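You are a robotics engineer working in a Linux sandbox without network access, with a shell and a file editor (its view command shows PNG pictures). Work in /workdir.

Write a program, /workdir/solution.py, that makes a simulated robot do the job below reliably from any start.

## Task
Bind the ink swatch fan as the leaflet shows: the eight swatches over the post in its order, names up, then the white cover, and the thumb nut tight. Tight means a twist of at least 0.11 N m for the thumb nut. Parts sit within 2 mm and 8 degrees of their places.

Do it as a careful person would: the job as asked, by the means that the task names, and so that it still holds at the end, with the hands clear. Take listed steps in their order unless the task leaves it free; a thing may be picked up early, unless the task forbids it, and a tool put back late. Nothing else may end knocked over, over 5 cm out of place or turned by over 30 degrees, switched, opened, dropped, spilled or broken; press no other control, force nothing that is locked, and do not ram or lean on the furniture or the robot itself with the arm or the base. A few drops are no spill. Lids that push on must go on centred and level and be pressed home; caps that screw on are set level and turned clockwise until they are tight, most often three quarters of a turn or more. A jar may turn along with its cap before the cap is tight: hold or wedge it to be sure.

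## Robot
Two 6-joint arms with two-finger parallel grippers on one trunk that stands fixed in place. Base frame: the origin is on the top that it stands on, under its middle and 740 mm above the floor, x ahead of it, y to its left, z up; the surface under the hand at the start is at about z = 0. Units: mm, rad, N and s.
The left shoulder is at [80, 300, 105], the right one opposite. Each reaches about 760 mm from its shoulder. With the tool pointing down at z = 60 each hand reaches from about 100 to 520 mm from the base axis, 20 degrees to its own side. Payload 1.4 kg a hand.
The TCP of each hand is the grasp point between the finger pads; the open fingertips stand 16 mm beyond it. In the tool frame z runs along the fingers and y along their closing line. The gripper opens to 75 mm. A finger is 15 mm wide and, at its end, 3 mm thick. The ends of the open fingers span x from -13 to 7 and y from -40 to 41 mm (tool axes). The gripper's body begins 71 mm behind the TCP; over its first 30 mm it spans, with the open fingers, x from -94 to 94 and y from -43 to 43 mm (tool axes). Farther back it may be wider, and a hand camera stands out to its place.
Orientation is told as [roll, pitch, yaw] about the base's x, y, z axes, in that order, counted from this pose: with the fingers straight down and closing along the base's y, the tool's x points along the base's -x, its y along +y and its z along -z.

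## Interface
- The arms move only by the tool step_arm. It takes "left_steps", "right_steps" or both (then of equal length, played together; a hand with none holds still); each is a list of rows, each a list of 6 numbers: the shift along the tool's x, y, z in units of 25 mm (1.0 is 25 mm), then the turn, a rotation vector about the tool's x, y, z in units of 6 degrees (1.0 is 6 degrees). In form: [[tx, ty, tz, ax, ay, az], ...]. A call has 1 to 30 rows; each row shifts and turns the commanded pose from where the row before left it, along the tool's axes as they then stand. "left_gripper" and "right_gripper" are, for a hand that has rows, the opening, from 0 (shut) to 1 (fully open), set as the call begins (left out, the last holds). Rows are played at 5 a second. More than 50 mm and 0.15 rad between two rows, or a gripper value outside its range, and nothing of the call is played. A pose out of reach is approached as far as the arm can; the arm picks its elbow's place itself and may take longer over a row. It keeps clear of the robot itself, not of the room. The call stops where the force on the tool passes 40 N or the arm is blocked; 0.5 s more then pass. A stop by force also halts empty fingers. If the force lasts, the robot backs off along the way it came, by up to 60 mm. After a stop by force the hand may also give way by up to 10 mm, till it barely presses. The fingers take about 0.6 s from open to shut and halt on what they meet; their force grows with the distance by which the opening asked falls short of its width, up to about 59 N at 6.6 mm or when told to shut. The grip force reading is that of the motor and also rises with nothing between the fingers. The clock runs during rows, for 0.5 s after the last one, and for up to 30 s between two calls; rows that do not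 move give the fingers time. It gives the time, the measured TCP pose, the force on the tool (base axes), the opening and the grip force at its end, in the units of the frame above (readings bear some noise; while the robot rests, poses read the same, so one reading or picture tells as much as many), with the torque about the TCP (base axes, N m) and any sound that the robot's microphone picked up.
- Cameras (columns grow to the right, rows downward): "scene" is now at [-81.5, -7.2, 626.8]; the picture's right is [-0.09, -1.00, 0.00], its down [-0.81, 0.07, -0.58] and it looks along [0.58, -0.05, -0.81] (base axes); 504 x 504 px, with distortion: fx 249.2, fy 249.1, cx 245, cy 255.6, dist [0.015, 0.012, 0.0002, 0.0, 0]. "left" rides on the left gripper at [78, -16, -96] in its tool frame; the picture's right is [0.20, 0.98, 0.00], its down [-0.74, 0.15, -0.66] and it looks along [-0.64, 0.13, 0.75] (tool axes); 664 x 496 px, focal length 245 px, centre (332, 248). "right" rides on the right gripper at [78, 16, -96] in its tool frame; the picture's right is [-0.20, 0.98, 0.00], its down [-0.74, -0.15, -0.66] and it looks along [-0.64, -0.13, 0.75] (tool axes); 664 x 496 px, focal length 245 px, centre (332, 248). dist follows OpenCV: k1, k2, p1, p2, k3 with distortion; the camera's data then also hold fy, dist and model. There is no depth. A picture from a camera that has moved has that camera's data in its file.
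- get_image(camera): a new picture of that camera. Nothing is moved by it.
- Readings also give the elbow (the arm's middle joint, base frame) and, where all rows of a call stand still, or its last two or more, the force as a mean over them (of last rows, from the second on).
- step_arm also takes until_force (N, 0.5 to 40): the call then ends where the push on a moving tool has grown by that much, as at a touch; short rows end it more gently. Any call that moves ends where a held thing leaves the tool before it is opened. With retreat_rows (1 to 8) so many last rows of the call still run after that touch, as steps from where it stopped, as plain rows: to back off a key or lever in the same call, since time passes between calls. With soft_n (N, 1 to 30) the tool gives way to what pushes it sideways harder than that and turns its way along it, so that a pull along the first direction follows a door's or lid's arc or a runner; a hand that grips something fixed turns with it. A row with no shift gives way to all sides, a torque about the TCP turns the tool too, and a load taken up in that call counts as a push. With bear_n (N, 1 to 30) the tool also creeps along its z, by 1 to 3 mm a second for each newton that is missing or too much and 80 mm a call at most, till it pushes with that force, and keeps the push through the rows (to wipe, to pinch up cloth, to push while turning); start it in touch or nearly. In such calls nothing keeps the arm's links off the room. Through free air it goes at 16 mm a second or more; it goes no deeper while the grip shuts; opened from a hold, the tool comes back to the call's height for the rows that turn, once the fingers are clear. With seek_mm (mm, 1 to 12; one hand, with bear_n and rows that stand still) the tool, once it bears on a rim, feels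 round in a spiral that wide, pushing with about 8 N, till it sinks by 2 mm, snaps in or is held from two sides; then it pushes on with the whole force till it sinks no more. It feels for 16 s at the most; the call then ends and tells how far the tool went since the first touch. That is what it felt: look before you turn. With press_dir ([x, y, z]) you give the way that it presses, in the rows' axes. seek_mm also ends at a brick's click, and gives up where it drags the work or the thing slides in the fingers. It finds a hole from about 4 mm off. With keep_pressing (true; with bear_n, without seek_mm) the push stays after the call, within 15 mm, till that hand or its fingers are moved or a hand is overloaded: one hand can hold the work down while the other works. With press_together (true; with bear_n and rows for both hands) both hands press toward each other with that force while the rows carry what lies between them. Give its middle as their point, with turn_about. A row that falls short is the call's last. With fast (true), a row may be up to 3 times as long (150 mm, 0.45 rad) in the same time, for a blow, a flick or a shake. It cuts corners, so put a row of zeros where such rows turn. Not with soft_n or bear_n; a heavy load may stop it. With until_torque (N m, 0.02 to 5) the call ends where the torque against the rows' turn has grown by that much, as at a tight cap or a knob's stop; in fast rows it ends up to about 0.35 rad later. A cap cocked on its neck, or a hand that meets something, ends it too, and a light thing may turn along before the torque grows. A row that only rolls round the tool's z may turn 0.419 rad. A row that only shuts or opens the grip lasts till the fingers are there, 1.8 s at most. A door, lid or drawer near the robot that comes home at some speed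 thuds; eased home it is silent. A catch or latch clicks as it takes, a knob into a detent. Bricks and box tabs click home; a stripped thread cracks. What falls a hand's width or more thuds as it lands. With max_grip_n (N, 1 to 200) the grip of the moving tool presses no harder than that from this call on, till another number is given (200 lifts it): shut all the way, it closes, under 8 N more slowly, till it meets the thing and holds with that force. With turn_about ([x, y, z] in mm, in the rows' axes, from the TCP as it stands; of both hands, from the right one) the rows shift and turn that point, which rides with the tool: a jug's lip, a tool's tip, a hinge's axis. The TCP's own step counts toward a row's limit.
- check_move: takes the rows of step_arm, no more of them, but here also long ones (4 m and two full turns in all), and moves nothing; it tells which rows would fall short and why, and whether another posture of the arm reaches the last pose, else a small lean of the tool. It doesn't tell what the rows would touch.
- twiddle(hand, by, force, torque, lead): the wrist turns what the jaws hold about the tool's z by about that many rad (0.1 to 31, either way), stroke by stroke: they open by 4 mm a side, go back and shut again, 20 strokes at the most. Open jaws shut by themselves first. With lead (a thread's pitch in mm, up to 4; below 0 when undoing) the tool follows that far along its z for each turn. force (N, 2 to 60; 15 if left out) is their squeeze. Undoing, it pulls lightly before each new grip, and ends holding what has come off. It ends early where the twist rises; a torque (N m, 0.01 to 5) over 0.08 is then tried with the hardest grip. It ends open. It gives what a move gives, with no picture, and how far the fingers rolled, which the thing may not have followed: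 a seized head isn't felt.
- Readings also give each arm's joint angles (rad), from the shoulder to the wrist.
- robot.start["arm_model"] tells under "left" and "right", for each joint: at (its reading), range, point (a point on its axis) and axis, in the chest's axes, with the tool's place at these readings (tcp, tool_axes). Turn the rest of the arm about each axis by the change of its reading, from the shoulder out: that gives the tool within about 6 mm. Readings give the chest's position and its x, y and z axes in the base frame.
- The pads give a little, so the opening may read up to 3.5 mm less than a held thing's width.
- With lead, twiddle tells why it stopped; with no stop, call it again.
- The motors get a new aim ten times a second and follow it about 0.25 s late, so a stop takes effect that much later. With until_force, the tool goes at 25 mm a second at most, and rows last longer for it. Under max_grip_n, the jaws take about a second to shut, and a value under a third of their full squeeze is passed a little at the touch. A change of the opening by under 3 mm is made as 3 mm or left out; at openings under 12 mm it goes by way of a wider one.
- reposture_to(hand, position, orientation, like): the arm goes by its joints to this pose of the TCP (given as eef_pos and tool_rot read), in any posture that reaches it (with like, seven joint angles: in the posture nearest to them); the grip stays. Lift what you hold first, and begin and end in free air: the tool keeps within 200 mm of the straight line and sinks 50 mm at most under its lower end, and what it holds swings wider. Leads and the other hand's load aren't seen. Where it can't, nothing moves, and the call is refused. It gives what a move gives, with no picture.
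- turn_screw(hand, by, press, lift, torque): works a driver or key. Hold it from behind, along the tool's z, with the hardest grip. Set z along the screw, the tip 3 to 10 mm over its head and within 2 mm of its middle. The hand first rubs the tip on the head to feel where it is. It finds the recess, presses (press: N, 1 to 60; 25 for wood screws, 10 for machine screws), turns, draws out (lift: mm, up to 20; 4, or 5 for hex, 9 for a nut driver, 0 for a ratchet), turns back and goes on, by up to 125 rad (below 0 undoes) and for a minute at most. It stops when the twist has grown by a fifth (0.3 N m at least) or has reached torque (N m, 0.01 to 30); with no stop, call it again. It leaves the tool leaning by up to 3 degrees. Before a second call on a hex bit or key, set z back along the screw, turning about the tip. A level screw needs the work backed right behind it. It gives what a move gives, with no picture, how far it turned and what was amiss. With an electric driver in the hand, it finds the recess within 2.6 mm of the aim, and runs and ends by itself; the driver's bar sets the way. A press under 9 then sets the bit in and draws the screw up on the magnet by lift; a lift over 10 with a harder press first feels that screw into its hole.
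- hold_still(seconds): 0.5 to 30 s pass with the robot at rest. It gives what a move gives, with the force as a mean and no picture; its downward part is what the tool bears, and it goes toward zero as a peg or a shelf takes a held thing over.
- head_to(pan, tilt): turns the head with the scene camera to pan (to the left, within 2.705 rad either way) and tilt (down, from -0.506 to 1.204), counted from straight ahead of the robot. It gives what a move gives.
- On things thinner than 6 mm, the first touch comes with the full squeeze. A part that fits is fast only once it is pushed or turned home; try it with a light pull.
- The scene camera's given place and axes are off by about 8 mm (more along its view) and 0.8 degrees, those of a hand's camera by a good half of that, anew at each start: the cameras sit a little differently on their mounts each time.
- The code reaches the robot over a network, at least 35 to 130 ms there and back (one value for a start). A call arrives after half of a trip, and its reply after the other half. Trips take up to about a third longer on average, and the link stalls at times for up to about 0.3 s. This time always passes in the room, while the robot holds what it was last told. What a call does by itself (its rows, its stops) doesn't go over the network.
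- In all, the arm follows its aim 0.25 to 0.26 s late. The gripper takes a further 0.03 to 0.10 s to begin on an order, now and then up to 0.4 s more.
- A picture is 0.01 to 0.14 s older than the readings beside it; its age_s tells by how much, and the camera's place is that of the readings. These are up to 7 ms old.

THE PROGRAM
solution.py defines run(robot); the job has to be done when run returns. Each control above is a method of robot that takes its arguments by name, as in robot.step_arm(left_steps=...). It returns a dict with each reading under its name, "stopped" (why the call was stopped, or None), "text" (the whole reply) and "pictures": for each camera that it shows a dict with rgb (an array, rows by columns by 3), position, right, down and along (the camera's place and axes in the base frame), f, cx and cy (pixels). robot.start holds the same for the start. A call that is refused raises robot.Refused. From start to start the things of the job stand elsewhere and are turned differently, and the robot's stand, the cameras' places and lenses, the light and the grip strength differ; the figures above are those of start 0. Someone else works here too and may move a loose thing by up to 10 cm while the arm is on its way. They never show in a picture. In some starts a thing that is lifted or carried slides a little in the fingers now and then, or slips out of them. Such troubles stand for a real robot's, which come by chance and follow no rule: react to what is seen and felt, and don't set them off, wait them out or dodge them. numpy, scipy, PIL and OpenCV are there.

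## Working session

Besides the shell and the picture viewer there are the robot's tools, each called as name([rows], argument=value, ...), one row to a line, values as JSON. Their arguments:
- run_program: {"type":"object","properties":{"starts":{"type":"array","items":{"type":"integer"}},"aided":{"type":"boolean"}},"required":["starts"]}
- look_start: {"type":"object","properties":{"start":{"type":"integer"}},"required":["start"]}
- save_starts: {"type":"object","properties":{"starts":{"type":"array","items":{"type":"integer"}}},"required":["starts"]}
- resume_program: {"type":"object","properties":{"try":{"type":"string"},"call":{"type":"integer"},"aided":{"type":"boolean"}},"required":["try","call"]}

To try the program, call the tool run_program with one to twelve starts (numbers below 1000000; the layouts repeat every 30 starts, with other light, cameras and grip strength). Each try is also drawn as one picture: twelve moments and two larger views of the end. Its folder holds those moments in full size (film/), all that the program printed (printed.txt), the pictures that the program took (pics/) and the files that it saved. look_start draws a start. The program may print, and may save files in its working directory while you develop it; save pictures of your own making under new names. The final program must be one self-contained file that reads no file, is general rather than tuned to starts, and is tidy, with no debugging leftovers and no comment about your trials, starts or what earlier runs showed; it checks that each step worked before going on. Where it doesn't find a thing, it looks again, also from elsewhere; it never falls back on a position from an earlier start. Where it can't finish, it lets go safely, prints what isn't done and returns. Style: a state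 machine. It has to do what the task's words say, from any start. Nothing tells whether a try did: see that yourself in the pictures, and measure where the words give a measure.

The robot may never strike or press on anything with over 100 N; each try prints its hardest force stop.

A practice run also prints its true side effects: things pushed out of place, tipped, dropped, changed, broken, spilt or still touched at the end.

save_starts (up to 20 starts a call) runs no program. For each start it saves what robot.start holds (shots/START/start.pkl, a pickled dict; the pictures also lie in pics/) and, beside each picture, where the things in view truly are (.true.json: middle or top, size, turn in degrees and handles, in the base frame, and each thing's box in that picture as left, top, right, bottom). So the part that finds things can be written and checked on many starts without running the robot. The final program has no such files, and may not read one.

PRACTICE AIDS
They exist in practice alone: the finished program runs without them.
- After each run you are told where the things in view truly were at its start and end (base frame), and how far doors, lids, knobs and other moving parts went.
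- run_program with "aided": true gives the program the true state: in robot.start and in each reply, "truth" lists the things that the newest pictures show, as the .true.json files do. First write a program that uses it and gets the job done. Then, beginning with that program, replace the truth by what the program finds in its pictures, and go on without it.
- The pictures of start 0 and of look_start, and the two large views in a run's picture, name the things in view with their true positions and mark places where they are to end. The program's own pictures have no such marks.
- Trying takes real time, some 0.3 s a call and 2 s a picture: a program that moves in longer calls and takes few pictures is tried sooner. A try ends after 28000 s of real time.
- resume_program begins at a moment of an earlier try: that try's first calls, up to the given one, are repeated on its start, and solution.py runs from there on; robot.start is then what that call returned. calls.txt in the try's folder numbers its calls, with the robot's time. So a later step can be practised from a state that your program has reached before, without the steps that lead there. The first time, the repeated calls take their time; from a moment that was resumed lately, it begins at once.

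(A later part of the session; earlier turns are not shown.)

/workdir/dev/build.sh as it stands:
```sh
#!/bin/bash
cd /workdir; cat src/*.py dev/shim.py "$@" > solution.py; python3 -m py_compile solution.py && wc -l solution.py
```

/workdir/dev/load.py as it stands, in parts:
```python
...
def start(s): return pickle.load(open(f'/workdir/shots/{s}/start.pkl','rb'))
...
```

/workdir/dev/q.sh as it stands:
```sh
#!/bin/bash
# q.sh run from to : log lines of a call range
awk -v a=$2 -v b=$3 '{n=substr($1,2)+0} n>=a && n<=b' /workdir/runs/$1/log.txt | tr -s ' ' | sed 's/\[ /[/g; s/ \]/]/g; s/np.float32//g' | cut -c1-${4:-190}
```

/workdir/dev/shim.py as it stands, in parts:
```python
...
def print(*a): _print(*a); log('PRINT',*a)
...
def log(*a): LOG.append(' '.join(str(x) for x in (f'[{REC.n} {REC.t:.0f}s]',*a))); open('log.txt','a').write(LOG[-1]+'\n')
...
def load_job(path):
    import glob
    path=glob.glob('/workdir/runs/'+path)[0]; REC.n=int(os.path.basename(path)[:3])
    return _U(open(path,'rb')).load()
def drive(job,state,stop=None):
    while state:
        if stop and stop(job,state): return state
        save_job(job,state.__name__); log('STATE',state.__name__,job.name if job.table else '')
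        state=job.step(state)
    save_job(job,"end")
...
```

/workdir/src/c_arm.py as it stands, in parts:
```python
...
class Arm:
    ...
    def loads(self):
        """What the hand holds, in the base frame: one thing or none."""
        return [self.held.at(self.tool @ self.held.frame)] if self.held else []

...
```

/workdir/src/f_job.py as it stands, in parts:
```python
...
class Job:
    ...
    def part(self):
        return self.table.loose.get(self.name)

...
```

run_program(starts=[1,6,9,15,18,22])

```text
start 1: the program ran to its end; ended at 241 s after 97 calls; force stops 0; side effects: sf nut is still touched; picture: runs/031_start1/film.png
truly, at the start (base frame, mm): red swatch middle [202.0, 85.0, 20.0], turned 0.0 degrees; orange swatch middle [338.0, 85.0, 20.0], turned -180.0 degrees; yellow swatch middle [338.0, -235.0, 20.0], turned 0.0 degrees; green swatch middle [202.0, 225.0, 20.0], turned 0.0 degrees; blue swatch middle [202.0, -165.0, 20.0], turned -180.0 degrees; purple swatch middle [338.0, 225.0, 20.0], turned -180.0 degrees; brown swatch middle [338.0, -165.0, 20.0], turned 0.0 degrees; grey swatch middle [202.0, 155.0, 20.0], turned -180.0 degrees; fan front cover middle [338.0, 155.0, 21.0], turned 0.0 degrees; thumb nut middle [315.0, -317.0, 17.0], turned -15.0 degrees; leaflet middle [522.0, -28.0, 133.0], turned -90.0 degrees; fan back cover middle [270.0, -40.0, 32.0], turned -90.0 degrees; beige project board middle [270.0, -40.0, 23.0], turned -90.0 degrees; green t-shirt middle [471.0, 648.0, 34.0], its own corners (two of the hem, then the upper outer ends) [[439.0, 637.0, 13.0], [465.0, 630.0, 5.0], [529.0, 562.0, 5.0], [444.0, 748.0, 6.0]], the middle of its top edge [515.0, 665.0, 6.0], 21% lying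 open; shirt basket middle [470.0, 650.0, 43.0], turned -90.0 degrees
truly, at the end (base frame, mm): red swatch middle [202.0, 85.0, 20.0], turned 0.0 degrees; orange swatch middle [338.0, 85.0, 20.0], turned -180.0 degrees; yellow swatch middle [338.0, -235.0, 20.0], turned 0.0 degrees; green swatch middle [202.0, 225.0, 20.0], turned 0.0 degrees; blue swatch middle [202.0, -165.0, 20.0], turned -180.0 degrees; purple swatch middle [338.0, 225.0, 20.0], turned -180.0 degrees; brown swatch middle [338.0, -165.0, 20.0], turned 0.0 degrees; grey swatch middle [202.0, 155.0, 20.0], turned -180.0 degrees; fan front cover middle [338.0, 155.0, 21.0], turned 0.0 degrees; thumb nut middle [202.0, -108.0, 41.0], turned -18.0 degrees; fan back cover middle [270.0, -40.0, 32.0], turned -90.0 degrees; beige project board middle [270.0, -40.0, 23.0], turned -90.0 degrees; leaflet middle [522.0, -28.0, 133.0], turned -90.0 degrees; green t-shirt middle [471.0, 648.0, 34.0], its own corners (two of the hem, then the upper outer ends) [[439.0, 637.0, 13.0], [465.0, 630.0, 5.0], [529.0, 562.0, 5.0], [444.0, 748.0, 6.0]], the middle of its top edge [515.0, 665.0, 6.0], 21% lying open; shirt basket middle [470.0, 650.0, 43.0], turned -90.0 degrees; folded red t-shirt middle [45.0, 655.0, 31.0], turned -89.0 degrees
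pick: the nut part isn't as it was in the fingers
pick: the nut part isn't as it was in the fingers
reached thread rim 1
real 372 cpu 35

start 6: the program ran to its end; ended at 123 s after 58 calls; force stops 0; side effects: sf nut is still touched; picture: runs/031_start6/film.png
truly, at the start (base frame, mm): red swatch middle [302.0, 135.0, 20.0], turned 0.0 degrees; orange swatch middle [438.0, 135.0, 20.0], turned -180.0 degrees; yellow swatch middle [438.0, -185.0, 20.0], turned 0.0 degrees; green swatch middle [302.0, 275.0, 20.0], turned 0.0 degrees; blue swatch middle [302.0, -115.0, 20.0], turned -180.0 degrees; purple swatch middle [438.0, 275.0, 20.0], turned -180.0 degrees; brown swatch middle [438.0, -115.0, 20.0], turned 0.0 degrees; grey swatch middle [302.0, 205.0, 20.0], turned -180.0 degrees; fan front cover middle [438.0, 205.0, 21.0], turned 0.0 degrees; thumb nut middle [301.0, -27.0, 17.0], turned 52.0 degrees; fan back cover middle [370.0, 10.0, 32.0], turned -90.0 degrees; beige project board middle [370.0, 10.0, 23.0], turned -90.0 degrees; leaflet middle [633.0, 37.0, 133.0], turned -90.0 degrees; green t-shirt middle [571.0, 698.0, 34.0], its own corners (two of the hem, then the upper outer ends) [[539.0, 687.0, 13.0], [565.0, 680.0, 5.0], [629.0, 612.0, 5.0], [544.0, 798.0, 6.0]], the middle of its top edge [615.0, 715.0, 6.0], 21% lying open
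truly, at the end (base frame, mm): red swatch middle [302.0, 135.0, 20.0], turned 0.0 degrees; orange swatch middle [438.0, 135.0, 20.0], turned 180.0 degrees; yellow swatch middle [438.0, -185.0, 20.0], turned 0.0 degrees; green swatch middle [302.0, 275.0, 20.0], turned 0.0 degrees; blue swatch middle [302.0, -115.0, 20.0], turned 180.0 degrees; purple swatch middle [438.0, 275.0, 20.0], turned 180.0 degrees; brown swatch middle [438.0, -115.0, 20.0], turned 0.0 degrees; grey swatch middle [302.0, 205.0, 20.0], turned 180.0 degrees; fan front cover middle [438.0, 205.0, 21.0], turned 0.0 degrees; thumb nut middle [288.0, 8.0, 37.0], turned 60.0 degrees; fan back cover middle [370.0, 10.0, 32.0], turned -90.0 degrees; beige project board middle [370.0, 10.0, 23.0], turned -90.0 degrees; leaflet middle [633.0, 37.0, 133.0], turned -90.0 degrees
reached thread rim 1
real 187 cpu 20

start 9: the program ran to its end; ended at 100 s after 46 calls; force stops 0; side effects: sf nut is still touched; picture: runs/031_start9/film.png
truly, at the start (base frame, mm): red swatch middle [252.0, 85.0, 20.0], turned 0.0 degrees; orange swatch middle [388.0, 85.0, 20.0], turned -180.0 degrees; yellow swatch middle [388.0, -235.0, 20.0], turned 0.0 degrees; green swatch middle [252.0, 225.0, 20.0], turned 0.0 degrees; blue swatch middle [252.0, -165.0, 20.0], turned -180.0 degrees; purple swatch middle [388.0, 225.0, 20.0], turned -180.0 degrees; brown swatch middle [388.0, -165.0, 20.0], turned 0.0 degrees; grey swatch middle [252.0, 155.0, 20.0], turned -180.0 degrees; fan front cover middle [388.0, 155.0, 21.0], turned 0.0 degrees; thumb nut middle [255.0, -83.0, 17.0], turned 175.0 degrees; fan back cover middle [320.0, -40.0, 32.0], turned -90.0 degrees; beige project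 board middle [320.0, -40.0, 23.0], turned -90.0 degrees; leaflet middle [585.0, -38.0, 133.0], turned -91.0 degrees; green t-shirt middle [521.0, 648.0, 34.0], its own corners (two of the hem, then the upper outer ends) [[489.0, 637.0, 13.0], [515.0, 630.0, 5.0], [579.0, 562.0, 5.0], [494.0, 748.0, 6.0]], the middle of its top edge [565.0, 665.0, 6.0], 21% lying open; shirt basket middle [520.0, 650.0, 43.0], turned -90.0 degrees
truly, at the end (base frame, mm): red swatch middle [252.0, 85.0, 20.0], turned 0.0 degrees; orange swatch middle [388.0, 85.0, 20.0], turned -180.0 degrees; yellow swatch middle [388.0, -235.0, 20.0], turned 0.0 degrees; green swatch middle [252.0, 225.0, 20.0], turned 0.0 degrees; blue swatch middle [252.0, -165.0, 20.0], turned -180.0 degrees; purple swatch middle [388.0, 225.0, 20.0], turned -180.0 degrees; brown swatch middle [388.0, -165.0, 20.0], turned 0.0 degrees; grey swatch middle [252.0, 155.0, 20.0], turned -180.0 degrees; fan front cover middle [388.0, 155.0, 21.0], turned 0.0 degrees; thumb nut middle [239.0, -38.0, 36.0], turned 11.0 degrees; fan back cover middle [320.0, -40.0, 32.0], turned -90.0 degrees; beige project board middle [320.0, -40.0, 23.0], turned -90.0 degrees; leaflet middle [585.0, -38.0, 133.0], turned -91.0 degrees
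turn_over: the nut part isn't as it was in the fingers
reached thread rim 0
real 149 cpu 20

start 15: the program ran to its end; ended at 163 s after 76 calls; force stops 0; side effects: sf nut is still touched; picture: runs/031_start15/film.png
truly, at the start (base frame, mm): red swatch middle [252.0, 185.0, 20.0], turned 0.0 degrees; orange swatch middle [388.0, 185.0, 20.0], turned 180.0 degrees; yellow swatch middle [388.0, -135.0, 20.0], turned 0.0 degrees; green swatch middle [252.0, 325.0, 20.0], turned 0.0 degrees; blue swatch middle [252.0, -65.0, 20.0], turned 180.0 degrees; purple swatch middle [388.0, 325.0, 20.0], turned 180.0 degrees; brown swatch middle [388.0, -65.0, 20.0], turned 0.0 degrees; grey swatch middle [252.0, 255.0, 20.0], turned 180.0 degrees; fan front cover middle [388.0, 255.0, 21.0], turned 0.0 degrees; thumb nut middle [468.0, -182.0, 11.0], turned -52.0 degrees; fan back cover middle [320.0, 60.0, 32.0], turned -90.0 degrees; beige project board middle [320.0, 60.0, 23.0], turned -90.0 degrees; leaflet middle [580.0, 60.0, 133.0], turned -90.0 degrees
truly, at the end (base frame, mm): red swatch middle [252.0, 185.0, 20.0], turned 0.0 degrees; orange swatch middle [388.0, 185.0, 20.0], turned 180.0 degrees; yellow swatch middle [388.0, -135.0, 20.0], turned 0.0 degrees; green swatch middle [252.0, 325.0, 20.0], turned 0.0 degrees; blue swatch middle [252.0, -65.0, 20.0], turned 180.0 degrees; purple swatch middle [388.0, 325.0, 20.0], turned 180.0 degrees; brown swatch middle [388.0, -65.0, 20.0], turned 0.0 degrees; grey swatch middle [252.0, 255.0, 20.0], turned 180.0 degrees; fan front cover middle [388.0, 255.0, 21.0], turned 0.0 degrees; thumb nut middle [241.0, 59.0, 40.0], turned 90.0 degrees; fan back cover middle [320.0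, 60.0, 32.0], turned -90.0 degrees; beige project board middle [320.0, 60.0, 23.0], turned -90.0 degrees; leaflet middle [580.0, 60.0, 133.0], turned -90.0 degrees
reached thread rim 1
real 271 cpu 28

start 18: the program ran to its end; ended at 203 s after 99 calls; force stops 0; side effects: sf nut is still touched; picture: runs/031_start18/film.png
truly, at the start (base frame, mm): red swatch middle [302.0, 85.0, 20.0], turned 0.0 degrees; orange swatch middle [438.0, 85.0, 20.0], turned -180.0 degrees; yellow swatch middle [438.0, -235.0, 20.0], turned 0.0 degrees; green swatch middle [302.0, 225.0, 20.0], turned 0.0 degrees; blue swatch middle [302.0, -165.0, 20.0], turned -180.0 degrees; purple swatch middle [438.0, 225.0, 20.0], turned -180.0 degrees; brown swatch middle [438.0, -165.0, 20.0], turned 0.0 degrees; grey swatch middle [302.0, 155.0, 20.0], turned -180.0 degrees; fan front cover middle [438.0, 155.0, 21.0], turned 0.0 degrees; thumb nut middle [493.0, -286.0, 17.0], turned 135.0 degrees; fan back cover middle [370.0, -40.0, 32.0], turned -90.0 degrees; beige project board middle [370.0, -40.0, 23.0], turned -90.0 degrees; leaflet middle [625.0, -55.0, 133.0], turned -89.0 degrees; green t-shirt middle [571.0, 648.0, 34.0], its own corners (two of the hem, then the upper outer ends) [[539.0, 637.0, 13.0], [565.0, 630.0, 5.0], [629.0, 562.0, 5.0], [544.0, 748.0, 6.0]], the middle of its top edge [615.0, 665.0, 6.0], 21% lying open; shirt basket middle [570.0, 650.0, 43.0], turned -90.0 degrees; folded red t-shirt middle [145.0, 655.0, 31.0], turned -89.0 degrees
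truly, at the end (base frame, mm): red swatch middle [302.0, 85.0, 20.0], turned 0.0 degrees; orange swatch middle [438.0, 85.0, 20.0], turned -180.0 degrees; yellow swatch middle [438.0, -235.0, 20.0], turned 0.0 degrees; green swatch middle [302.0, 225.0, 20.0], turned 0.0 degrees; blue swatch middle [302.0, -165.0, 20.0], turned -180.0 degrees; brown swatch middle [438.0, -165.0, 20.0], turned 0.0 degrees; grey swatch middle [302.0, 155.0, 20.0], turned -180.0 degrees; fan front cover middle [438.0, 155.0, 21.0], turned 0.0 degrees; thumb nut middle [278.0, -45.0, 36.0], turned -149.0 degrees; fan back cover middle [370.0, -40.0, 32.0], turned -90.0 degrees; beige project board middle [370.0, -40.0, 23.0], turned -90.0 degrees; leaflet middle [625.0, -55.0, 133.0], turned -89.0 degrees
pick: the nut part isn't as it was in the fingers
reached thread rim 0
real 331 cpu 32

start 22: the program ran to its end; ended at 135 s after 64 calls; force stops 0; side effects: sf nut is still touched; picture: runs/031_start22/film.png
truly, at the start (base frame, mm): red swatch middle [302.0, 135.0, 20.0], turned 0.0 degrees; orange swatch middle [438.0, 135.0, 20.0], turned -180.0 degrees; yellow swatch middle [438.0, -185.0, 20.0], turned 0.0 degrees; green swatch middle [302.0, 275.0, 20.0], turned 0.0 degrees; blue swatch middle [302.0, -115.0, 20.0], turned -180.0 degrees; purple swatch middle [438.0, 275.0, 20.0], turned -180.0 degrees; brown swatch middle [438.0, -115.0, 20.0], turned 0.0 degrees; grey swatch middle [302.0, 205.0, 20.0], turned -180.0 degrees; fan front cover middle [438.0, 205.0, 21.0], turned 0.0 degrees; thumb nut middle [444.0, -283.0, 17.0], turned -46.0 degrees; leaflet middle [637.0, 121.0, 133.0], turned -91.0 degrees; fan back cover middle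 [370.0, 10.0, 32.0], turned -90.0 degrees; beige project board middle [370.0, 10.0, 23.0], turned -90.0 degrees; green t-shirt middle [571.0, 698.0, 34.0], its own corners (two of the hem, then the upper outer ends) [[539.0, 687.0, 13.0], [565.0, 680.0, 5.0], [629.0, 612.0, 5.0], [544.0, 798.0, 6.0]], the middle of its top edge [615.0, 715.0, 6.0], 21% lying open; shirt basket middle [570.0, 700.0, 43.0], turned -90.0 degrees
truly, at the end (base frame, mm): red swatch middle [302.0, 135.0, 20.0], turned 0.0 degrees; orange swatch middle [438.0, 135.0, 20.0], turned -180.0 degrees; yellow swatch middle [438.0, -185.0, 20.0], turned 0.0 degrees; green swatch middle [302.0, 275.0, 20.0], turned 0.0 degrees; blue swatch middle [302.0, -115.0, 20.0], turned -180.0 degrees; purple swatch middle [438.0, 275.0, 20.0], turned -180.0 degrees; brown swatch middle [438.0, -115.0, 20.0], turned 0.0 degrees; grey swatch middle [302.0, 205.0, 20.0], turned -180.0 degrees; fan front cover middle [438.0, 205.0, 21.0], turned 0.0 degrees; thumb nut middle [292.0, 6.0, 39.0], turned -29.0 degrees; fan back cover middle [370.0, 10.0, 32.0], turned -90.0 degrees; beige project board middle [370.0, 10.0, 23.0], turned -90.0 degrees; leaflet middle [637.0, 121.0, 133.0], turned -91.0 degrees
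pick: the nut part isn't as it was in the fingers
reached thread rim 1
real 224 cpu 25
```

```bash
cd /workdir; for s in 1 6 9 15 18 22; do echo == $s; grep -E "FAKE|plan nut|grip |standing|second|laid|turned|PRINT|STOP" runs/031_start$s/log.txt | sed -E 's/ +/ /g; s/\[ /[/g; s/ \]/]/g; s/np.True_/T/g; s/np.False_/F/g' | cut -c1-105; done
```

```text
== 1
[13 27s] STATE plan nut
[13 27s] plan nut right -36 0 14.0 False None
[19 38s] grip 1 22.8 22.6 [0.5 0.2 0.7 0.1 -0.1 -0.]
[21 40s] FAKE FLIP on_rim 1
[26 56s] standing [196.8 -33.41 23.] 150 [0.7 -0.3 1.8 0.1 0.2 -0.] [1.7, -0.1, 0.4] 12.4 [1.55 0.45 1.89
[28 60s] second hold 22.8 [-10.6 6. -1.3 -30.8 -52.7 -0.1]
[28 60s] laid over [0.5 -0.5 0.6 0. 0.1 -0.1] [0.1, -0.9, 2.3] 22.8
[31 62s] turned (True, True) [-1.4 0.7 6.4 -0. -0. -149.8]
[31 62s] STATE plan nut
[31 62s] plan nut left -36 0 14.0 False None
[40 90s] grip 1 12.9 23.1 [-0.7 -0.5 -1.3 0.2 -0. 0.]
[40 90s] PRINT pick: the nut part isn't as it was in the fingers
[47 108s] STATE plan nut
[47 108s] plan nut left -36 0 14.0 False None
[55 133s] grip 1 12.9 22.8 [0.5 0.5 -1.5 0.2 -0.2 0.3]
[55 133s] PRINT pick: the nut part isn't as it was in the fingers
[61 148s] STATE plan nut
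[61 148s] plan nut left -36 0 14.0 False None
[69 172s] grip 1 24.3 22.5 [0.3 1. -1.8 0.4 -0.3 0.1]
[75 190s] standing [196.8 -33.41 23.] 180 [-0.7 0.7 -0.6 0.4 -0.1 -0.] [0.7, 0.1, 1.1] 12.7 [1.58 0.41 1.
[78 197s] second hold 22.8 [2. -0.3 0.5 1.3 -0.2 2.5]
[79 200s] laid over [-0.7 -1.1 5.6 0.2 -0.8 -0.4] [0.0, 0.1, 3.3] 22.8
[82 202s] turned (True, True) [-6.1 -2.2 6.4 -0. -0. -179.8]
[82 202s] STATE plan nut
[82 202s] plan nut left -36 0 14.0 False None
[85 213s] STATE plan nut
[85 213s] plan nut right 0 0 14.0 False None
[89 228s] STATE plan nut
[89 228s] plan nut right 0 0 14.0 False None
[95 239s] grip 1 23.1 22.7 [-0.6 -0.5 -1.1 -0.2 0.2 -0.1]
[97 240s] PRINT reached thread rim 1
== 6
[13 27s] STATE plan nut
[13 27s] plan nut left -36 0 14.0 False None
[19 42s] grip 1 22.6 23.3 [-0.1 -0.3 1. -0.1 -0.3 0.2]
[21 44s] FAKE FLIP on_rim 1
[25 57s] standing [291.12 -0.86 23.] -165 [-0.9 -0.4 -0.1 0.5 0.1 0.3] [0.9, 0.9, 1.6] 12.0 [1.31 0.41 1.
[27 61s] second hold 23.0 [-14.5 -4.3 -3.1 16.3 -59.2 0.1]
[27 61s] laid over [-0.8 -0.6 -1.4 0.2 -0.2 0.2] [0.6, 1.1, 0.4] 23.0
[30 64s] turned (True, True) [-3.4 -1.2 6.4 0. 0. 164.9]
[30 64s] STATE plan nut
[30 64s] plan nut left -36 0 14.0 False None
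[37 83s] grip 1 24.2 24.9 [-0.1 0. -0.6 0.3 -0.1 0.2]
[43 96s] standing [291.12 -0.86 23.] -165 [-0.3 -0.3 2.8 -0.1 0. 0.1] [0.8, 0.6, 2.3] 12.7 [1.31 0.39 1.9
[46 104s] second hold 22.6 [2.4 -0.3 3.9 0.2 -0.3 1.1]
[47 107s] laid over [-0. -2.9 6.8 -0.8 0. -0.4] [-0.5, 2.3, 2.2] 22.6
[50 109s] turned (True, False) [-0.9 -4.4 0. 0. 0. 0.2]
[50 109s] STATE plan nut
[50 109s] plan nut left 0 0 14.0 False None
[56 121s] grip 1 22.6 25.3 [-0.3 0.6 -1. 0.2 0.1 0.3]
[58 123s] PRINT reached thread rim 1
== 9
[16 37s] STATE plan nut
[16 37s] plan nut left -36 0 14.0 False None
[23 59s] grip 1 23.0 20.9 [0.3 -0.2 0.5 0. -0.2 0.4]
[25 60s] FAKE FLIP on_rim 0
[29 72s] PRINT turn_over: the nut part isn't as it was in the fingers
[38 86s] laid True [-0.7 2.1 0. 0. 0. 0.]
[38 86s] STATE plan nut
[38 86s] plan nut left 0 0 14.0 False None
[44 98s] grip 1 23.0 21.5 [0. -0.3 -0.1 0.4 -0.3 -0.1]
[46 100s] PRINT reached thread rim 0
== 15
[15 34s] STATE plan nut
[15 34s] plan nut right -29 0 14.0 False (array([253.29, 59.83, 23.]), 90)
[21 46s] grip 1 22.7 22.0 [-0.9 0.3 0.1 -0.2 -0.1 -0.]
[30 61s] laid True [3.7 -9.7 0. 0. 0. 0.4]
[30 61s] STATE plan nut
[30 61s] plan nut left -36 0 14.0 False None
[37 82s] grip 1 22.7 25.1 [1.2 -0.6 -0.1 -0.1 -0.1 -0.2]
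[39 83s] FAKE FLIP on_rim 1
[43 96s] standing [253.29 59.83 23.] -165 [-1. 0.6 -0.3 -0.1 -0. 0.1] [0.1, -0.8, 1.7] 11.6 [1.43 0.21 2.
[45 100s] second hold 23.0 [-13. -2.2 -2.4 16.1 -59.2 0.4]
[45 100s] laid over [-1. 1.1 -0.7 -0.2 -0.2 0.3] [0.2, 1.6, 2.2] 23.0
[48 103s] turned (True, True) [-2.7 -1.1 6.4 0. 0. 164.7]
[48 103s] STATE plan nut
[48 103s] plan nut left -36 0 14.0 False None
[55 122s] grip 1 24.1 23.7 [0.3 0.1 -0.2 0.3 -0.1 -0.1]
[61 136s] standing [253.29 59.83 23.] -165 [0.2 0.2 1.6 0.1 -0.3 -0.1] [0.5, 1.2, 1.8] 11.3 [1.42 0.22 2.
[64 143s] second hold 22.7 [0.9 -0.9 1.7 1.8 0.4 4.1]
[65 147s] laid over [-0.2 -2.5 4.2 -0.3 -0. -0.4] [-0.2, -0.7, 3.4] 22.7
[68 149s] turned (True, False) [1.4 -2.4 0. 0. 0. 1.7]
[68 149s] STATE plan nut
[68 149s] plan nut left 0 0 14.0 False None
[74 161s] grip 1 22.7 24.2 [-0.2 0.2 -0.6 0.1 0.2 0.2]
[76 163s] PRINT reached thread rim 1
== 18
[13 27s] STATE plan nut
[13 27s] plan nut right -36 0 14.0 False None
[27 62s] STATE plan nut
[27 62s] plan nut right -36 0 14.0 False None
[33 74s] grip 1 22.8 20.7 [-0.2 0. 0.4 0. 0. -0.3]
[36 75s] PRINT pick: the nut part isn't as it was in the fingers
[45 90s] laid True [-3.1 -0.1 0. 0. 0. 2.5]
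[45 90s] STATE plan nut
[45 90s] plan nut left -36 0 14.0 False None
[52 111s] grip 1 22.8 21.3 [0.2 -1. 0.6 -0.3 -0.1 0.1]
[54 113s] FAKE FLIP on_rim 0
[58 125s] standing [290.91 -52.71 23.] -164 [-0.9 -0.1 -0.4 0.4 -0.5 0.2] [0.3, -1.5, 2.0] 12.0 [1.34 0.5
[61 132s] second hold 22.8 [3.1 1.1 1. 0.1 -0.6 0.1]
[62 135s] laid over [-1.3 -3.4 5.9 -0.5 -0.6 -0.3] [-0.7, -2.9, 3.5] 22.8
[65 137s] turned (True, True) [-11.8 -7.2 0. 0. 0. -0.]
[65 137s] STATE plan nut
[65 137s] plan nut left -36 0 14.0 False None
[72 156s] grip 1 22.4 21.0 [0.6 -2.2 0.8 -0.6 -0.3 0.1]
[78 168s] standing [290.91 -52.71 23.] -164 [-0.5 -0.2 0. 0.2 -0.4 0.2] [0.8, -1.4, 1.8] 12.3 [1.34 0.56 
[81 175s] second hold 22.8 [2.7 0.7 0.6 0. -0.5 -0.1]
[82 179s] laid over [-0.8 -2.4 4.6 -0. -0.2 -0.5] [-0.4, 2.6, 2.5] 22.8
[85 181s] turned (True, False) [-12. -5.7 0. 0. 0. 0.1]
[85 181s] STATE plan nut
[85 181s] plan nut left -4 0 14.0 False None
[97 201s] grip 4 22.4 20.7 [-0.3 -0.1 -0.8 0.1 0.1 -0.]
[99 203s] PRINT reached thread rim 0
== 22
[13 28s] STATE plan nut
[13 28s] plan nut right -36 0 14.0 False None
[19 41s] grip 1 22.8 23.5 [0.1 0.3 0.7 -0.2 -0.1 -0.2]
[22 42s] PRINT pick: the nut part isn't as it was in the fingers
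[25 46s] FAKE FLIP on_rim 1
[30 61s] standing [298.13 3.72 23.] 150 [-1.8 0.8 1. 0.3 -0.3 -0.1] [-0.9, 0.6, 1.5] 10.9 [1.27 0.63 1.61
[32 65s] second hold 23.0 [-11.8 6.5 -3.1 -30.8 -53.3 -0.2]
[32 65s] laid over [-1.2 0.3 -0.5 -0. -0.4 -0.1] [0.4, -2.6, 0.7] 23.0
[35 68s] turned (True, True) [-5.1 3. 6.4 -0. -0. -149.9]
[35 68s] STATE plan nut
[35 68s] plan nut left -36 0 14.0 False None
[43 93s] grip 1 24.1 21.8 [-0.8 0.5 0. 0.1 0.1 0.1]
[49 108s] standing [298.13 3.72 23.] -165 [-0.1 -1.6 2.2 -0.1 -0.1 0.2] [0.7, 0.5, 1.1] 11.4 [1.29 0.38 1
[52 115s] second hold 22.6 [1.4 0.7 3.3 2. 0.6 4.7]
[53 118s] laid over [-0.5 -1. 6.8 -0. -0.1 0.] [-0.2, 1.0, 2.2] 22.6
[56 120s] turned (True, False) [0.5 -1.7 0. 0. 0. 0.1]
[56 120s] STATE plan nut
[56 120s] plan nut left 0 0 14.0 False None
[62 134s] grip 1 23.1 22.7 [0.7 -1.7 -0. -0.2 -0.3 -0.2]
[64 135s] PRINT reached thread rim 1
```

```bash
cd /workdir; cat > dev/e_res.py <<'E'
def experiment(robot):
    t=robot.start['time_s']
    path=min({86:'030_start96/s/046_plan.pkl',338:'030_start101/s/176_plan.pkl',158:'030_start98/s/079_plan.pkl',221:'030_start114/s/110_plan.pkl'}.items(),key=lambda kv:abs(kv[0]-t))[1]
    job=load_job(path); n=len(job.table.bound); log('resume',path)
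    drive(job,job.plan,lambda j,s:len(j.table.bound)>n)
E
dev/build.sh dev/e_res.py; sed -n '44,48p' runs/030_start96/calls.txt | cut -c1-100
```

```text
2248 solution.py
44 82.4 s step_arm
45 86.0 s step_arm
46 86.1 s get_image
47 92.1 s step_arm
48 92.2 s get_image
```

resume_program(try="030_start96", call=46)

```text
start 96: the program ran to its end; ended at 168 s after 38 calls; force stops 0; side effects: none; picture: runs/032_start96/film.png
truly, at the start (base frame, mm): red swatch middle [302.0, 135.0, 20.0], turned 0.0 degrees; orange swatch middle [438.0, 135.0, 20.0], turned -180.0 degrees; yellow swatch middle [438.0, -185.0, 20.0], turned 0.0 degrees; green swatch middle [302.0, 275.0, 20.0], turned 0.0 degrees; blue swatch middle [302.0, -115.0, 20.0], turned -180.0 degrees; purple swatch middle [438.0, 275.0, 20.0], turned -180.0 degrees; brown swatch middle [438.0, -115.0, 20.0], turned 0.0 degrees; grey swatch middle [302.0, 205.0, 20.0], turned -180.0 degrees; fan front cover middle [438.0, 205.0, 21.0], turned 0.0 degrees; thumb nut middle [301.0, -27.0, 17.0], turned 52.0 degrees; fan back cover middle [370.0, 10.0, 32.0], turned -90.0 degrees; beige project board middle [370.0, 10.0, 23.0], turned -90.0 degrees; leaflet middle [633.0, 37.0, 133.0], turned -90.0 degrees; green t-shirt middle [571.0, 698.0, 34.0], its own corners (two of the hem, then the upper outer ends) [[539.0, 687.0, 13.0], [565.0, 680.0, 5.0], [629.0, 612.0, 5.0], [544.0, 798.0, 6.0]], the middle of its top edge [615.0, 715.0, 6.0], 21% lying open
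truly, at the end (base frame, mm): red swatch middle [370.0, 10.0, 21.0], turned -90.0 degrees; orange swatch middle [370.0, 9.0, 23.0], turned -90.0 degrees; yellow swatch middle [438.0, -185.0, 20.0], turned 0.0 degrees; green swatch middle [302.0, 275.0, 20.0], turned 0.0 degrees; blue swatch middle [302.0, -115.0, 20.0], turned -180.0 degrees; brown swatch middle [438.0, -115.0, 20.0], turned 0.0 degrees; grey swatch middle [302.0, 205.0, 20.0], turned -180.0 degrees; fan front cover middle [438.0, 205.0, 21.0], turned 0.0 degrees; thumb nut middle [301.0, -27.0, 17.0], turned 52.0 degrees; fan back cover middle [370.0, 10.0, 32.0], turned -90.0 degrees; beige project board middle [370.0, 10.0, 23.0], turned -90.0 degrees; leaflet middle [633.0, 37.0, 133.0], turned -90.0 degrees
lay_out: stopped in row 4 (left hand): the held thing left the tool; the commanded pose is now the measured one
real 138 cpu 10
```

resume_program(try="030_start98", call=79)

```text
start 98: the program ran to its end; ended at 277 s after 69 calls; force stops 0; side effects: none; picture: runs/033_start98/film.png
truly, at the start (base frame, mm): red swatch middle [202.0, 135.0, 20.0], turned 0.0 degrees; orange swatch middle [338.0, 135.0, 20.0], turned -180.0 degrees; yellow swatch middle [338.0, -185.0, 20.0], turned 0.0 degrees; green swatch middle [202.0, 275.0, 20.0], turned 0.0 degrees; blue swatch middle [202.0, -115.0, 20.0], turned -180.0 degrees; purple swatch middle [338.0, 275.0, 20.0], turned -180.0 degrees; brown swatch middle [338.0, -115.0, 20.0], turned 0.0 degrees; grey swatch middle [202.0, 205.0, 20.0], turned -180.0 degrees; fan front cover middle [338.0, 205.0, 21.0], turned 0.0 degrees; thumb nut middle [384.0, -261.0, 17.0], turned -170.0 degrees; leaflet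 middle [529.0, 21.0, 133.0], turned -89.0 degrees; fan back cover middle [270.0, 10.0, 32.0], turned -90.0 degrees; beige project board middle [270.0, 10.0, 23.0], turned -90.0 degrees; green t-shirt middle [471.0, 698.0, 34.0], its own corners (two of the hem, then the upper outer ends) [[439.0, 687.0, 13.0], [465.0, 680.0, 5.0], [529.0, 612.0, 5.0], [444.0, 798.0, 6.0]], the middle of its top edge [515.0, 715.0, 6.0], 21% lying open; shirt basket middle [470.0, 700.0, 43.0], turned -90.0 degrees
truly, at the end (base frame, mm): red swatch middle [270.0, 10.0, 21.0], turned -91.0 degrees; orange swatch middle [270.0, 9.0, 23.0], turned -90.0 degrees; yellow swatch middle [338.0, -185.0, 20.0], turned 0.0 degrees; green swatch middle [202.0, 275.0, 20.0], turned 0.0 degrees; blue swatch middle [202.0, -115.0, 20.0], turned -180.0 degrees; purple swatch middle [338.0, 275.0, 20.0], turned -180.0 degrees; brown swatch middle [338.0, -115.0, 20.0], turned 0.0 degrees; grey swatch middle [202.0, 205.0, 20.0], turned -180.0 degrees; fan front cover middle [338.0, 205.0, 21.0], turned 0.0 degrees; thumb nut middle [384.0, -261.0, 17.0], turned -169.0 degrees; fan back cover middle [270.0, 10.0, 32.0], turned -90.0 degrees; beige project board middle [270.0, 10.0, 23.0], turned -90.0 degrees; leaflet middle [529.0, 21.0, 133.0], turned -89.0 degrees
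thread: stopped in row 6 (left hand): the held thing left the tool; the commanded pose is now the measured one
real 218 cpu 14
```

resume_program(try="030_start114", call=110)

```text
start 114: the program ran to its end; ended at 272 s after 33 calls; force stops 0; side effects: none; picture: runs/034_start114/film.png
truly, at the start (base frame, mm): red swatch middle [202.0, 185.0, 20.0], turned 0.0 degrees; orange swatch middle [338.0, 185.0, 20.0], turned -180.0 degrees; yellow swatch middle [338.0, -135.0, 20.0], turned 0.0 degrees; green swatch middle [202.0, 325.0, 20.0], turned 0.0 degrees; blue swatch middle [202.0, -65.0, 20.0], turned -180.0 degrees; purple swatch middle [338.0, 325.0, 20.0], turned -180.0 degrees; brown swatch middle [338.0, -65.0, 20.0], turned 0.0 degrees; grey swatch middle [202.0, 255.0, 20.0], turned -180.0 degrees; fan front cover middle [338.0, 255.0, 21.0], turned 0.0 degrees; thumb nut middle [179.0, -220.0, 17.0], turned 149.0 degrees; leaflet middle [532.0, 77.0, 133.0], turned -92.0 degrees; fan back cover middle [270.0, 60.0, 32.0], turned -90.0 degrees; beige project board middle [270.0, 60.0, 23.0], turned -90.0 degrees
truly, at the end (base frame, mm): red swatch middle [269.0, 60.0, 21.0], turned -90.0 degrees; orange swatch middle [269.0, 59.0, 23.0], turned -90.0 degrees; yellow swatch middle [270.0, 59.0, 25.0], turned -90.0 degrees; green swatch middle [202.0, 325.0, 20.0], turned 0.0 degrees; blue swatch middle [202.0, -65.0, 20.0], turned 180.0 degrees; purple swatch middle [338.0, 325.0, 20.0], turned 180.0 degrees; brown swatch middle [338.0, -65.0, 20.0], turned 0.0 degrees; grey swatch middle [202.0, 255.0, 20.0], turned 180.0 degrees; fan front cover middle [338.0, 255.0, 21.0], turned 0.0 degrees; thumb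 nut middle [179.0, -220.0, 17.0], turned 149.0 degrees; fan back cover middle [270.0, 60.0, 32.0], turned -90.0 degrees; beige project board middle [270.0, 60.0, 23.0], turned -90.0 degrees; leaflet middle [532.0, 77.0, 133.0], turned -92.0 degrees
real 101 cpu 6
```

resume_program(try="030_start101", call=176)

```text
start 101: the program ran to its end; ended at 424 s after 41 calls; force stops 0; side effects: none; picture: runs/035_start101/film.png
truly, at the start (base frame, mm): red swatch middle [202.0, 35.0, 20.0], turned 0.0 degrees; orange swatch middle [338.0, 35.0, 20.0], turned -180.0 degrees; yellow swatch middle [338.0, -285.0, 20.0], turned 0.0 degrees; green swatch middle [202.0, 175.0, 20.0], turned 0.0 degrees; blue swatch middle [202.0, -215.0, 20.0], turned -180.0 degrees; purple swatch middle [338.0, 175.0, 20.0], turned -180.0 degrees; brown swatch middle [338.0, -215.0, 20.0], turned 0.0 degrees; grey swatch middle [202.0, 105.0, 20.0], turned -180.0 degrees; fan front cover middle [338.0, 105.0, 21.0], turned 0.0 degrees; thumb nut middle [378.0, -371.0, 17.0], turned -152.0 degrees; leaflet middle [528.0, -78.0, 133.0], turned -90.0 degrees; fan back cover middle [270.0, -90.0, 32.0], turned -90.0 degrees; beige project board middle [270.0, -90.0, 23.0], turned -90.0 degrees; green t-shirt middle [471.0, 598.0, 34.0], its own corners (two of the hem, then the upper outer ends) [[439.0, 587.0, 13.0], [465.0, 580.0, 5.0], [529.0, 512.0, 5.0], [444.0, 698.0, 6.0]], the middle of its top edge [515.0, 615.0, 6.0], 21% lying open; shirt basket middle [470.0, 600.0, 43.0], turned -90.0 degrees
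truly, at the end (base frame, mm): red swatch middle [270.0, -90.0, 21.0], turned -90.0 degrees; orange swatch middle [271.0, -91.0, 23.0], turned -90.0 degrees; yellow swatch middle [271.0, -91.0, 25.0], turned -90.0 degrees; green swatch middle [271.0, -91.0, 27.0], turned -90.0 degrees; blue swatch middle [202.0, -215.0, 20.0], turned 180.0 degrees; purple swatch middle [338.0, 175.0, 20.0], turned 180.0 degrees; brown swatch middle [338.0, -215.0, 20.0], turned 0.0 degrees; grey swatch middle [202.0, 105.0, 20.0], turned 180.0 degrees; fan front cover middle [338.0, 105.0, 21.0], turned 0.0 degrees; thumb nut middle [378.0, -371.0, 17.0], turned -152.0 degrees; fan back cover middle [270.0, -90.0, 32.0], turned -90.0 degrees; beige project board middle [270.0, -90.0, 23.0], turned -90.0 degrees; leaflet middle [528.0, -78.0, 133.0], turned -90.0 degrees
pick: stopped in row 3 (right hand): the held thing left the tool; the commanded pose is now the measured one
real 151 cpu 9
```

```bash
cd /workdir; for s in 032_start96 033_start98 034_start114 035_start101; do echo == $s; grep -E "plan [a-z]* (left|right)|grip |toppled|laid|refit|PRINT|bound|STATE (topple|drag)" runs/$s/log.txt | sed -E 's/ +/ /g; s/\[ /[/g; s/ \]/]/g; s/np.True_/T/g; s/np.False_/F/g' | cut -c1-105; done
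```

```text
== 032_start96
[46 0s] plan orange left 0 -49 14.0 True (array([287.05, 4.06, 12.]), -150)
[52 99s] grip 1 34.8 25.5 [-0.6 -0.6 1.4 0.1 -0.1 0.2]
[57 110s] PRINT lay_out: stopped in row 4 (left hand): the held thing left the tool; the commanded pose i
[64 128s] refit orange (108, 110, array([-10.9, 14.6, -8.8, 23.2, 13.2, 0.]))
[64 128s] plan orange left 0 40.0 14.0 False None
[71 146s] grip 1 37.3 25.0 [0.3 -1. 1.4 -0.1 0. 0.]
[84 168s] bound [0.2 -1.2 4. 0. 0. -0.1]
== 033_start98
[79 0s] plan orange left -15 35 14.0 True (array([200.54, 9.13, 12.]), 91)
[87 172s] grip 2 35.2 21.4 [-0.6 -0.9 2. 0. -0.1 0.3]
[95 182s] refit orange (110, 110, array([-0.1, -0. , -0. , 0. , 0. , 1.4]))
[95 182s] laid True [-0.1 -0. 0. 0. 0. 1.4]
[95 182s] plan orange left 0 40.0 14.0 False None
[101 192s] grip 1 37.4 20.8 [-0.4 0.3 1.9 -0. 0. -0.1]
[104 196s] PRINT thread: stopped in row 6 (left hand): the held thing left the tool; the commanded pose i
[115 225s] refit orange (109, 110, array([-53. , 10.6, -36.2, -2.8, -0.4, -3.6]))
[115 225s] plan orange left 0 0 7.0 False (array([200.54, 9.13, 12.]), 91)
[122 243s] grip 1 37.1 21.6 [0.7 0.3 1.5 0. -0.1 0.2]
[130 252s] refit orange (109, 110, array([0.8, 0.2, -0. , -0. , -0. , 0.1]))
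[130 252s] laid True [0.8 0.2 0. 0. 0. 0.1]
[130 252s] plan orange left 0 40.0 14.0 False None
[136 262s] grip 1 37.4 20.7 [-0.6 0.1 2. 0. -0.1 0.5]
[148 277s] bound [0.5 -1.2 4. 0. 0. 0.2]
== 034_start114
[110 0s] plan yellow left 0 -35 14.0 False (array([174.65, 56.81, 12.]), 90)
[116 234s] grip 1 37.3 21.4 [0.1 0.8 -1. 0.2 -0.1 0.4]
[124 243s] refit yellow (98, 98, array([0.1, -0.4, -0. , -0. , 0. , -0.]))
[124 243s] laid True [0.1 -0.4 0. 0. 0. -0.]
[124 243s] plan yellow left 0 40.0 14.0 False None
[130 254s] grip 1 37.4 20.6 [0.1 -0.7 1.2 -0.2 -0.1 -0.1]
[143 272s] bound [-0.2 -1.2 6. 0. 0. 0.2]
== 035_start101
[176 0s] plan green right 0 49 14.0 True (array([189.61, -67.88, 12.]), 90)
[182 349s] grip 1 34.8 22.2 [-2.1 0.2 2.5 -0. 0.2 -0.1]
[183 351s] PRINT pick: stopped in row 3 (right hand): the held thing left the tool; the commanded pose is
[188 360s] refit green (108, 110, array([-5.8, 1.6, -3.2, -1.7, 9.2, 2.8]))
[188 360s] STATE drag green
[198 391s] refit green (109, 110, array([12.5, 22.8, -5.3, 0.6, 16. , 4.5]))
[198 391s] plan green left -8 40.0 14.0 False None
[205 409s] grip 1 37.2 22.8 [-0.5 -2.2 1.5 -0.1 -0.1 0.4]
[217 424s] bound [0.7 -1.5 8. 0. 0. -0.]
```

```bash
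cd /workdir; cat > dev/e_res.py <<'E'
def experiment(robot):
    t=robot.start['time_s']
    path=min({102:'030_start96/s/054_recover.pkl',352:'030_start101/s/182_recover.pkl',468:'030_start101/s/223_recover.pkl'}.items(),key=lambda kv:abs(kv[0]-t))[1]
    job=load_job(path); log('resume',path,robot.start[job.arm.side+'_width'])
    job.table.loose[job.name]=job.arm.loads[0]; job.arm.held=None
    drive(job,job.topple,lambda j,s:s==j.pick)
    print(job.part.position,job.part.face_down)
E
dev/build.sh dev/e_res.py
```

```text
2250 solution.py
```

resume_program(try="030_start96", call=54)

```text
start 96: the program ran to its end; ended at 122 s after 7 calls; force stops 0; side effects: none; picture: runs/036_start96/film.png
truly, at the start (base frame, mm): red swatch middle [302.0, 135.0, 20.0], turned 0.0 degrees; orange swatch middle [438.0, 135.0, 20.0], turned -180.0 degrees; yellow swatch middle [438.0, -185.0, 20.0], turned 0.0 degrees; green swatch middle [302.0, 275.0, 20.0], turned 0.0 degrees; blue swatch middle [302.0, -115.0, 20.0], turned -180.0 degrees; purple swatch middle [438.0, 275.0, 20.0], turned -180.0 degrees; brown swatch middle [438.0, -115.0, 20.0], turned 0.0 degrees; grey swatch middle [302.0, 205.0, 20.0], turned -180.0 degrees; fan front cover middle [438.0, 205.0, 21.0], turned 0.0 degrees; thumb nut middle [301.0, -27.0, 17.0], turned 52.0 degrees; fan back cover middle [370.0, 10.0, 32.0], turned -90.0 degrees; beige project board middle [370.0, 10.0, 23.0], turned -90.0 degrees; leaflet middle [633.0, 37.0, 133.0], turned -90.0 degrees; green t-shirt middle [571.0, 698.0, 34.0], its own corners (two of the hem, then the upper outer ends) [[539.0, 687.0, 13.0], [565.0, 680.0, 5.0], [629.0, 612.0, 5.0], [544.0, 798.0, 6.0]],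 the middle of its top edge [615.0, 715.0, 6.0], 21% lying open
truly, at the end (base frame, mm): red swatch middle [370.0, 10.0, 21.0], turned -90.0 degrees; orange swatch middle [278.0, 11.0, 11.0], turned 30.0 degrees; yellow swatch middle [438.0, -185.0, 20.0], turned 0.0 degrees; green swatch middle [302.0, 275.0, 20.0], turned 0.0 degrees; blue swatch middle [302.0, -115.0, 20.0], turned 180.0 degrees; purple swatch middle [438.0, 275.0, 20.0], turned 180.0 degrees; brown swatch middle [438.0, -115.0, 20.0], turned 0.0 degrees; grey swatch middle [302.0, 205.0, 20.0], turned 180.0 degrees; fan front cover middle [438.0, 205.0, 21.0], turned 0.0 degrees; thumb nut middle [301.0, -27.0, 17.0], turned 52.0 degrees; fan back cover middle [370.0, 10.0, 32.0], turned -90.0 degrees; beige project board middle [370.0, 10.0, 23.0], turned -90.0 degrees; leaflet middle [633.0, 37.0, 133.0], turned -90.0 degrees
[284.93   5.25  12.  ] False
real 34 cpu 4
```

resume_program(try="030_start101", call=182)

```text
start 101: the program ran to its end; ended at 368 s after 7 calls; force stops 0; side effects: none; picture: runs/037_start101/film.png
truly, at the start (base frame, mm): red swatch middle [202.0, 35.0, 20.0], turned 0.0 degrees; orange swatch middle [338.0, 35.0, 20.0], turned -180.0 degrees; yellow swatch middle [338.0, -285.0, 20.0], turned 0.0 degrees; green swatch middle [202.0, 175.0, 20.0], turned 0.0 degrees; blue swatch middle [202.0, -215.0, 20.0], turned -180.0 degrees; purple swatch middle [338.0, 175.0, 20.0], turned -180.0 degrees; brown swatch middle [338.0, -215.0, 20.0], turned 0.0 degrees; grey swatch middle [202.0, 105.0, 20.0], turned -180.0 degrees; fan front cover middle [338.0, 105.0, 21.0], turned 0.0 degrees; thumb nut middle [378.0,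 -371.0, 17.0], turned -152.0 degrees; leaflet middle [528.0, -78.0, 133.0], turned -90.0 degrees; fan back cover middle [270.0, -90.0, 32.0], turned -90.0 degrees; beige project board middle [270.0, -90.0, 23.0], turned -90.0 degrees; green t-shirt middle [471.0, 598.0, 34.0], its own corners (two of the hem, then the upper outer ends) [[439.0, 587.0, 13.0], [465.0, 580.0, 5.0], [529.0, 512.0, 5.0], [444.0, 698.0, 6.0]], the middle of its top edge [515.0, 615.0, 6.0], 21% lying open; shirt basket middle [470.0, 600.0, 43.0], turned -90.0 degrees
truly, at the end (base frame, mm): red swatch middle [270.0, -90.0, 21.0], turned -90.0 degrees; orange swatch middle [271.0, -91.0, 23.0], turned -90.0 degrees; yellow swatch middle [271.0, -91.0, 25.0], turned -90.0 degrees; green swatch middle [194.0, -94.0, 11.0], turned -89.0 degrees; blue swatch middle [202.0, -215.0, 20.0], turned 180.0 degrees; purple swatch middle [338.0, 175.0, 20.0], turned 180.0 degrees; brown swatch middle [338.0, -215.0, 20.0], turned 0.0 degrees; grey swatch middle [202.0, 105.0, 20.0], turned 180.0 degrees; fan front cover middle [338.0, 105.0, 21.0], turned 0.0 degrees; thumb nut middle [378.0, -371.0, 17.0], turned -152.0 degrees; fan back cover middle [270.0, -90.0, 32.0], turned -90.0 degrees; beige project board middle [270.0, -90.0, 23.0], turned -90.0 degrees; leaflet middle [528.0, -78.0, 133.0], turned -90.0 degrees; green t-shirt middle [471.0, 598.0, 34.0], its own corners (two of the hem, then the upper outer ends) [[439.0, 587.0, 13.0], [465.0, 580.0, 5.0], [529.0, 512.0, 5.0], [444.0, 698.0, 6.0]], the middle of its top edge [515.0, 615.0, 6.0], 21% lying open; shirt basket middle [470.0, 600.0, 43.0], turned -90.0 degrees; folded red t-shirt middle [45.0, 605.0, 31.0], turned -89.0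 degrees
[193.12 -71.77  12.  ] False
real 28 cpu 2
```

```bash
cd /workdir; for s in 036_start96 037_start101; do echo == $s; dev/q.sh $s 0 999 150; done
```

```text
== 036_start96
[54 0s] resume 030_start96/s/054_recover.pkl 1.4
[54 0s] STATE topple orange
[56 109s] refit orange None
[56 109s] see l [0. 1.4 -1.3 0.2 0.4 0.2] n2 [403 460] boa23/23 blo89/117 bar26/36 red93/110 yel52/53 blu52/53 bro68/68 {'blue': (None, 0.69), 'brown'
[59 116s] toppled [287.05 4.06 12.] -1.0
[59 116s] STATE locate orange
[61 122s] nut face (False, 54)
[61 122s] refit orange (108, 110, array([-2.1, 1.2, 0. , -0. , -0. , 0.1]))
[61 122s] see l [0.4 0.7 -0.9 0.4 -0.3 -0.1] n2 [632 706] boa84/87 blo92/118 bar55/62 red81/99 yel89/90 blu77/78 bro100/110 nut54/62 {'blue': (None, 0
[61 122s] STATE plan orange
[61 122s] plan orange left 0 40.0 14.0 False None
[61 122s] PRINT [284.93 5.25 12.] False
== 037_start101
[182 0s] resume 030_start101/s/182_recover.pkl 1.6
[182 0s] STATE topple green
[184 356s] see r [1.2 -0.4 -0.3 -0.1 -0. 0.] n1 [181 195] boa43/45 blo28/29 bar26/30 yel84/91 
[187 362s] toppled [189.61 -67.88 12.] -1.0
[187 362s] STATE locate green
[189 368s] refit green (110, 110, array([3.5, -3.9, -0. , -0. , 0. , 0.8]))
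[189 368s] see r [0.1 0.8 -0.1 -0. -0.1 -0.1] n1 [866 944] boa182/182 blo62/66 bar78/97 yel103/110 blu102/110 pur104/106 bro28/35 nut48/62 gre97/110 c
[189 368s] STATE plan green
[189 368s] plan green left 0 40.0 14.0 False None
[189 368s] PRINT [193.12 -71.77 12.] False
```

```bash
cd /workdir; cp -r src dev/src_038; dev/build.sh
```

```text
2243 solution.py
```

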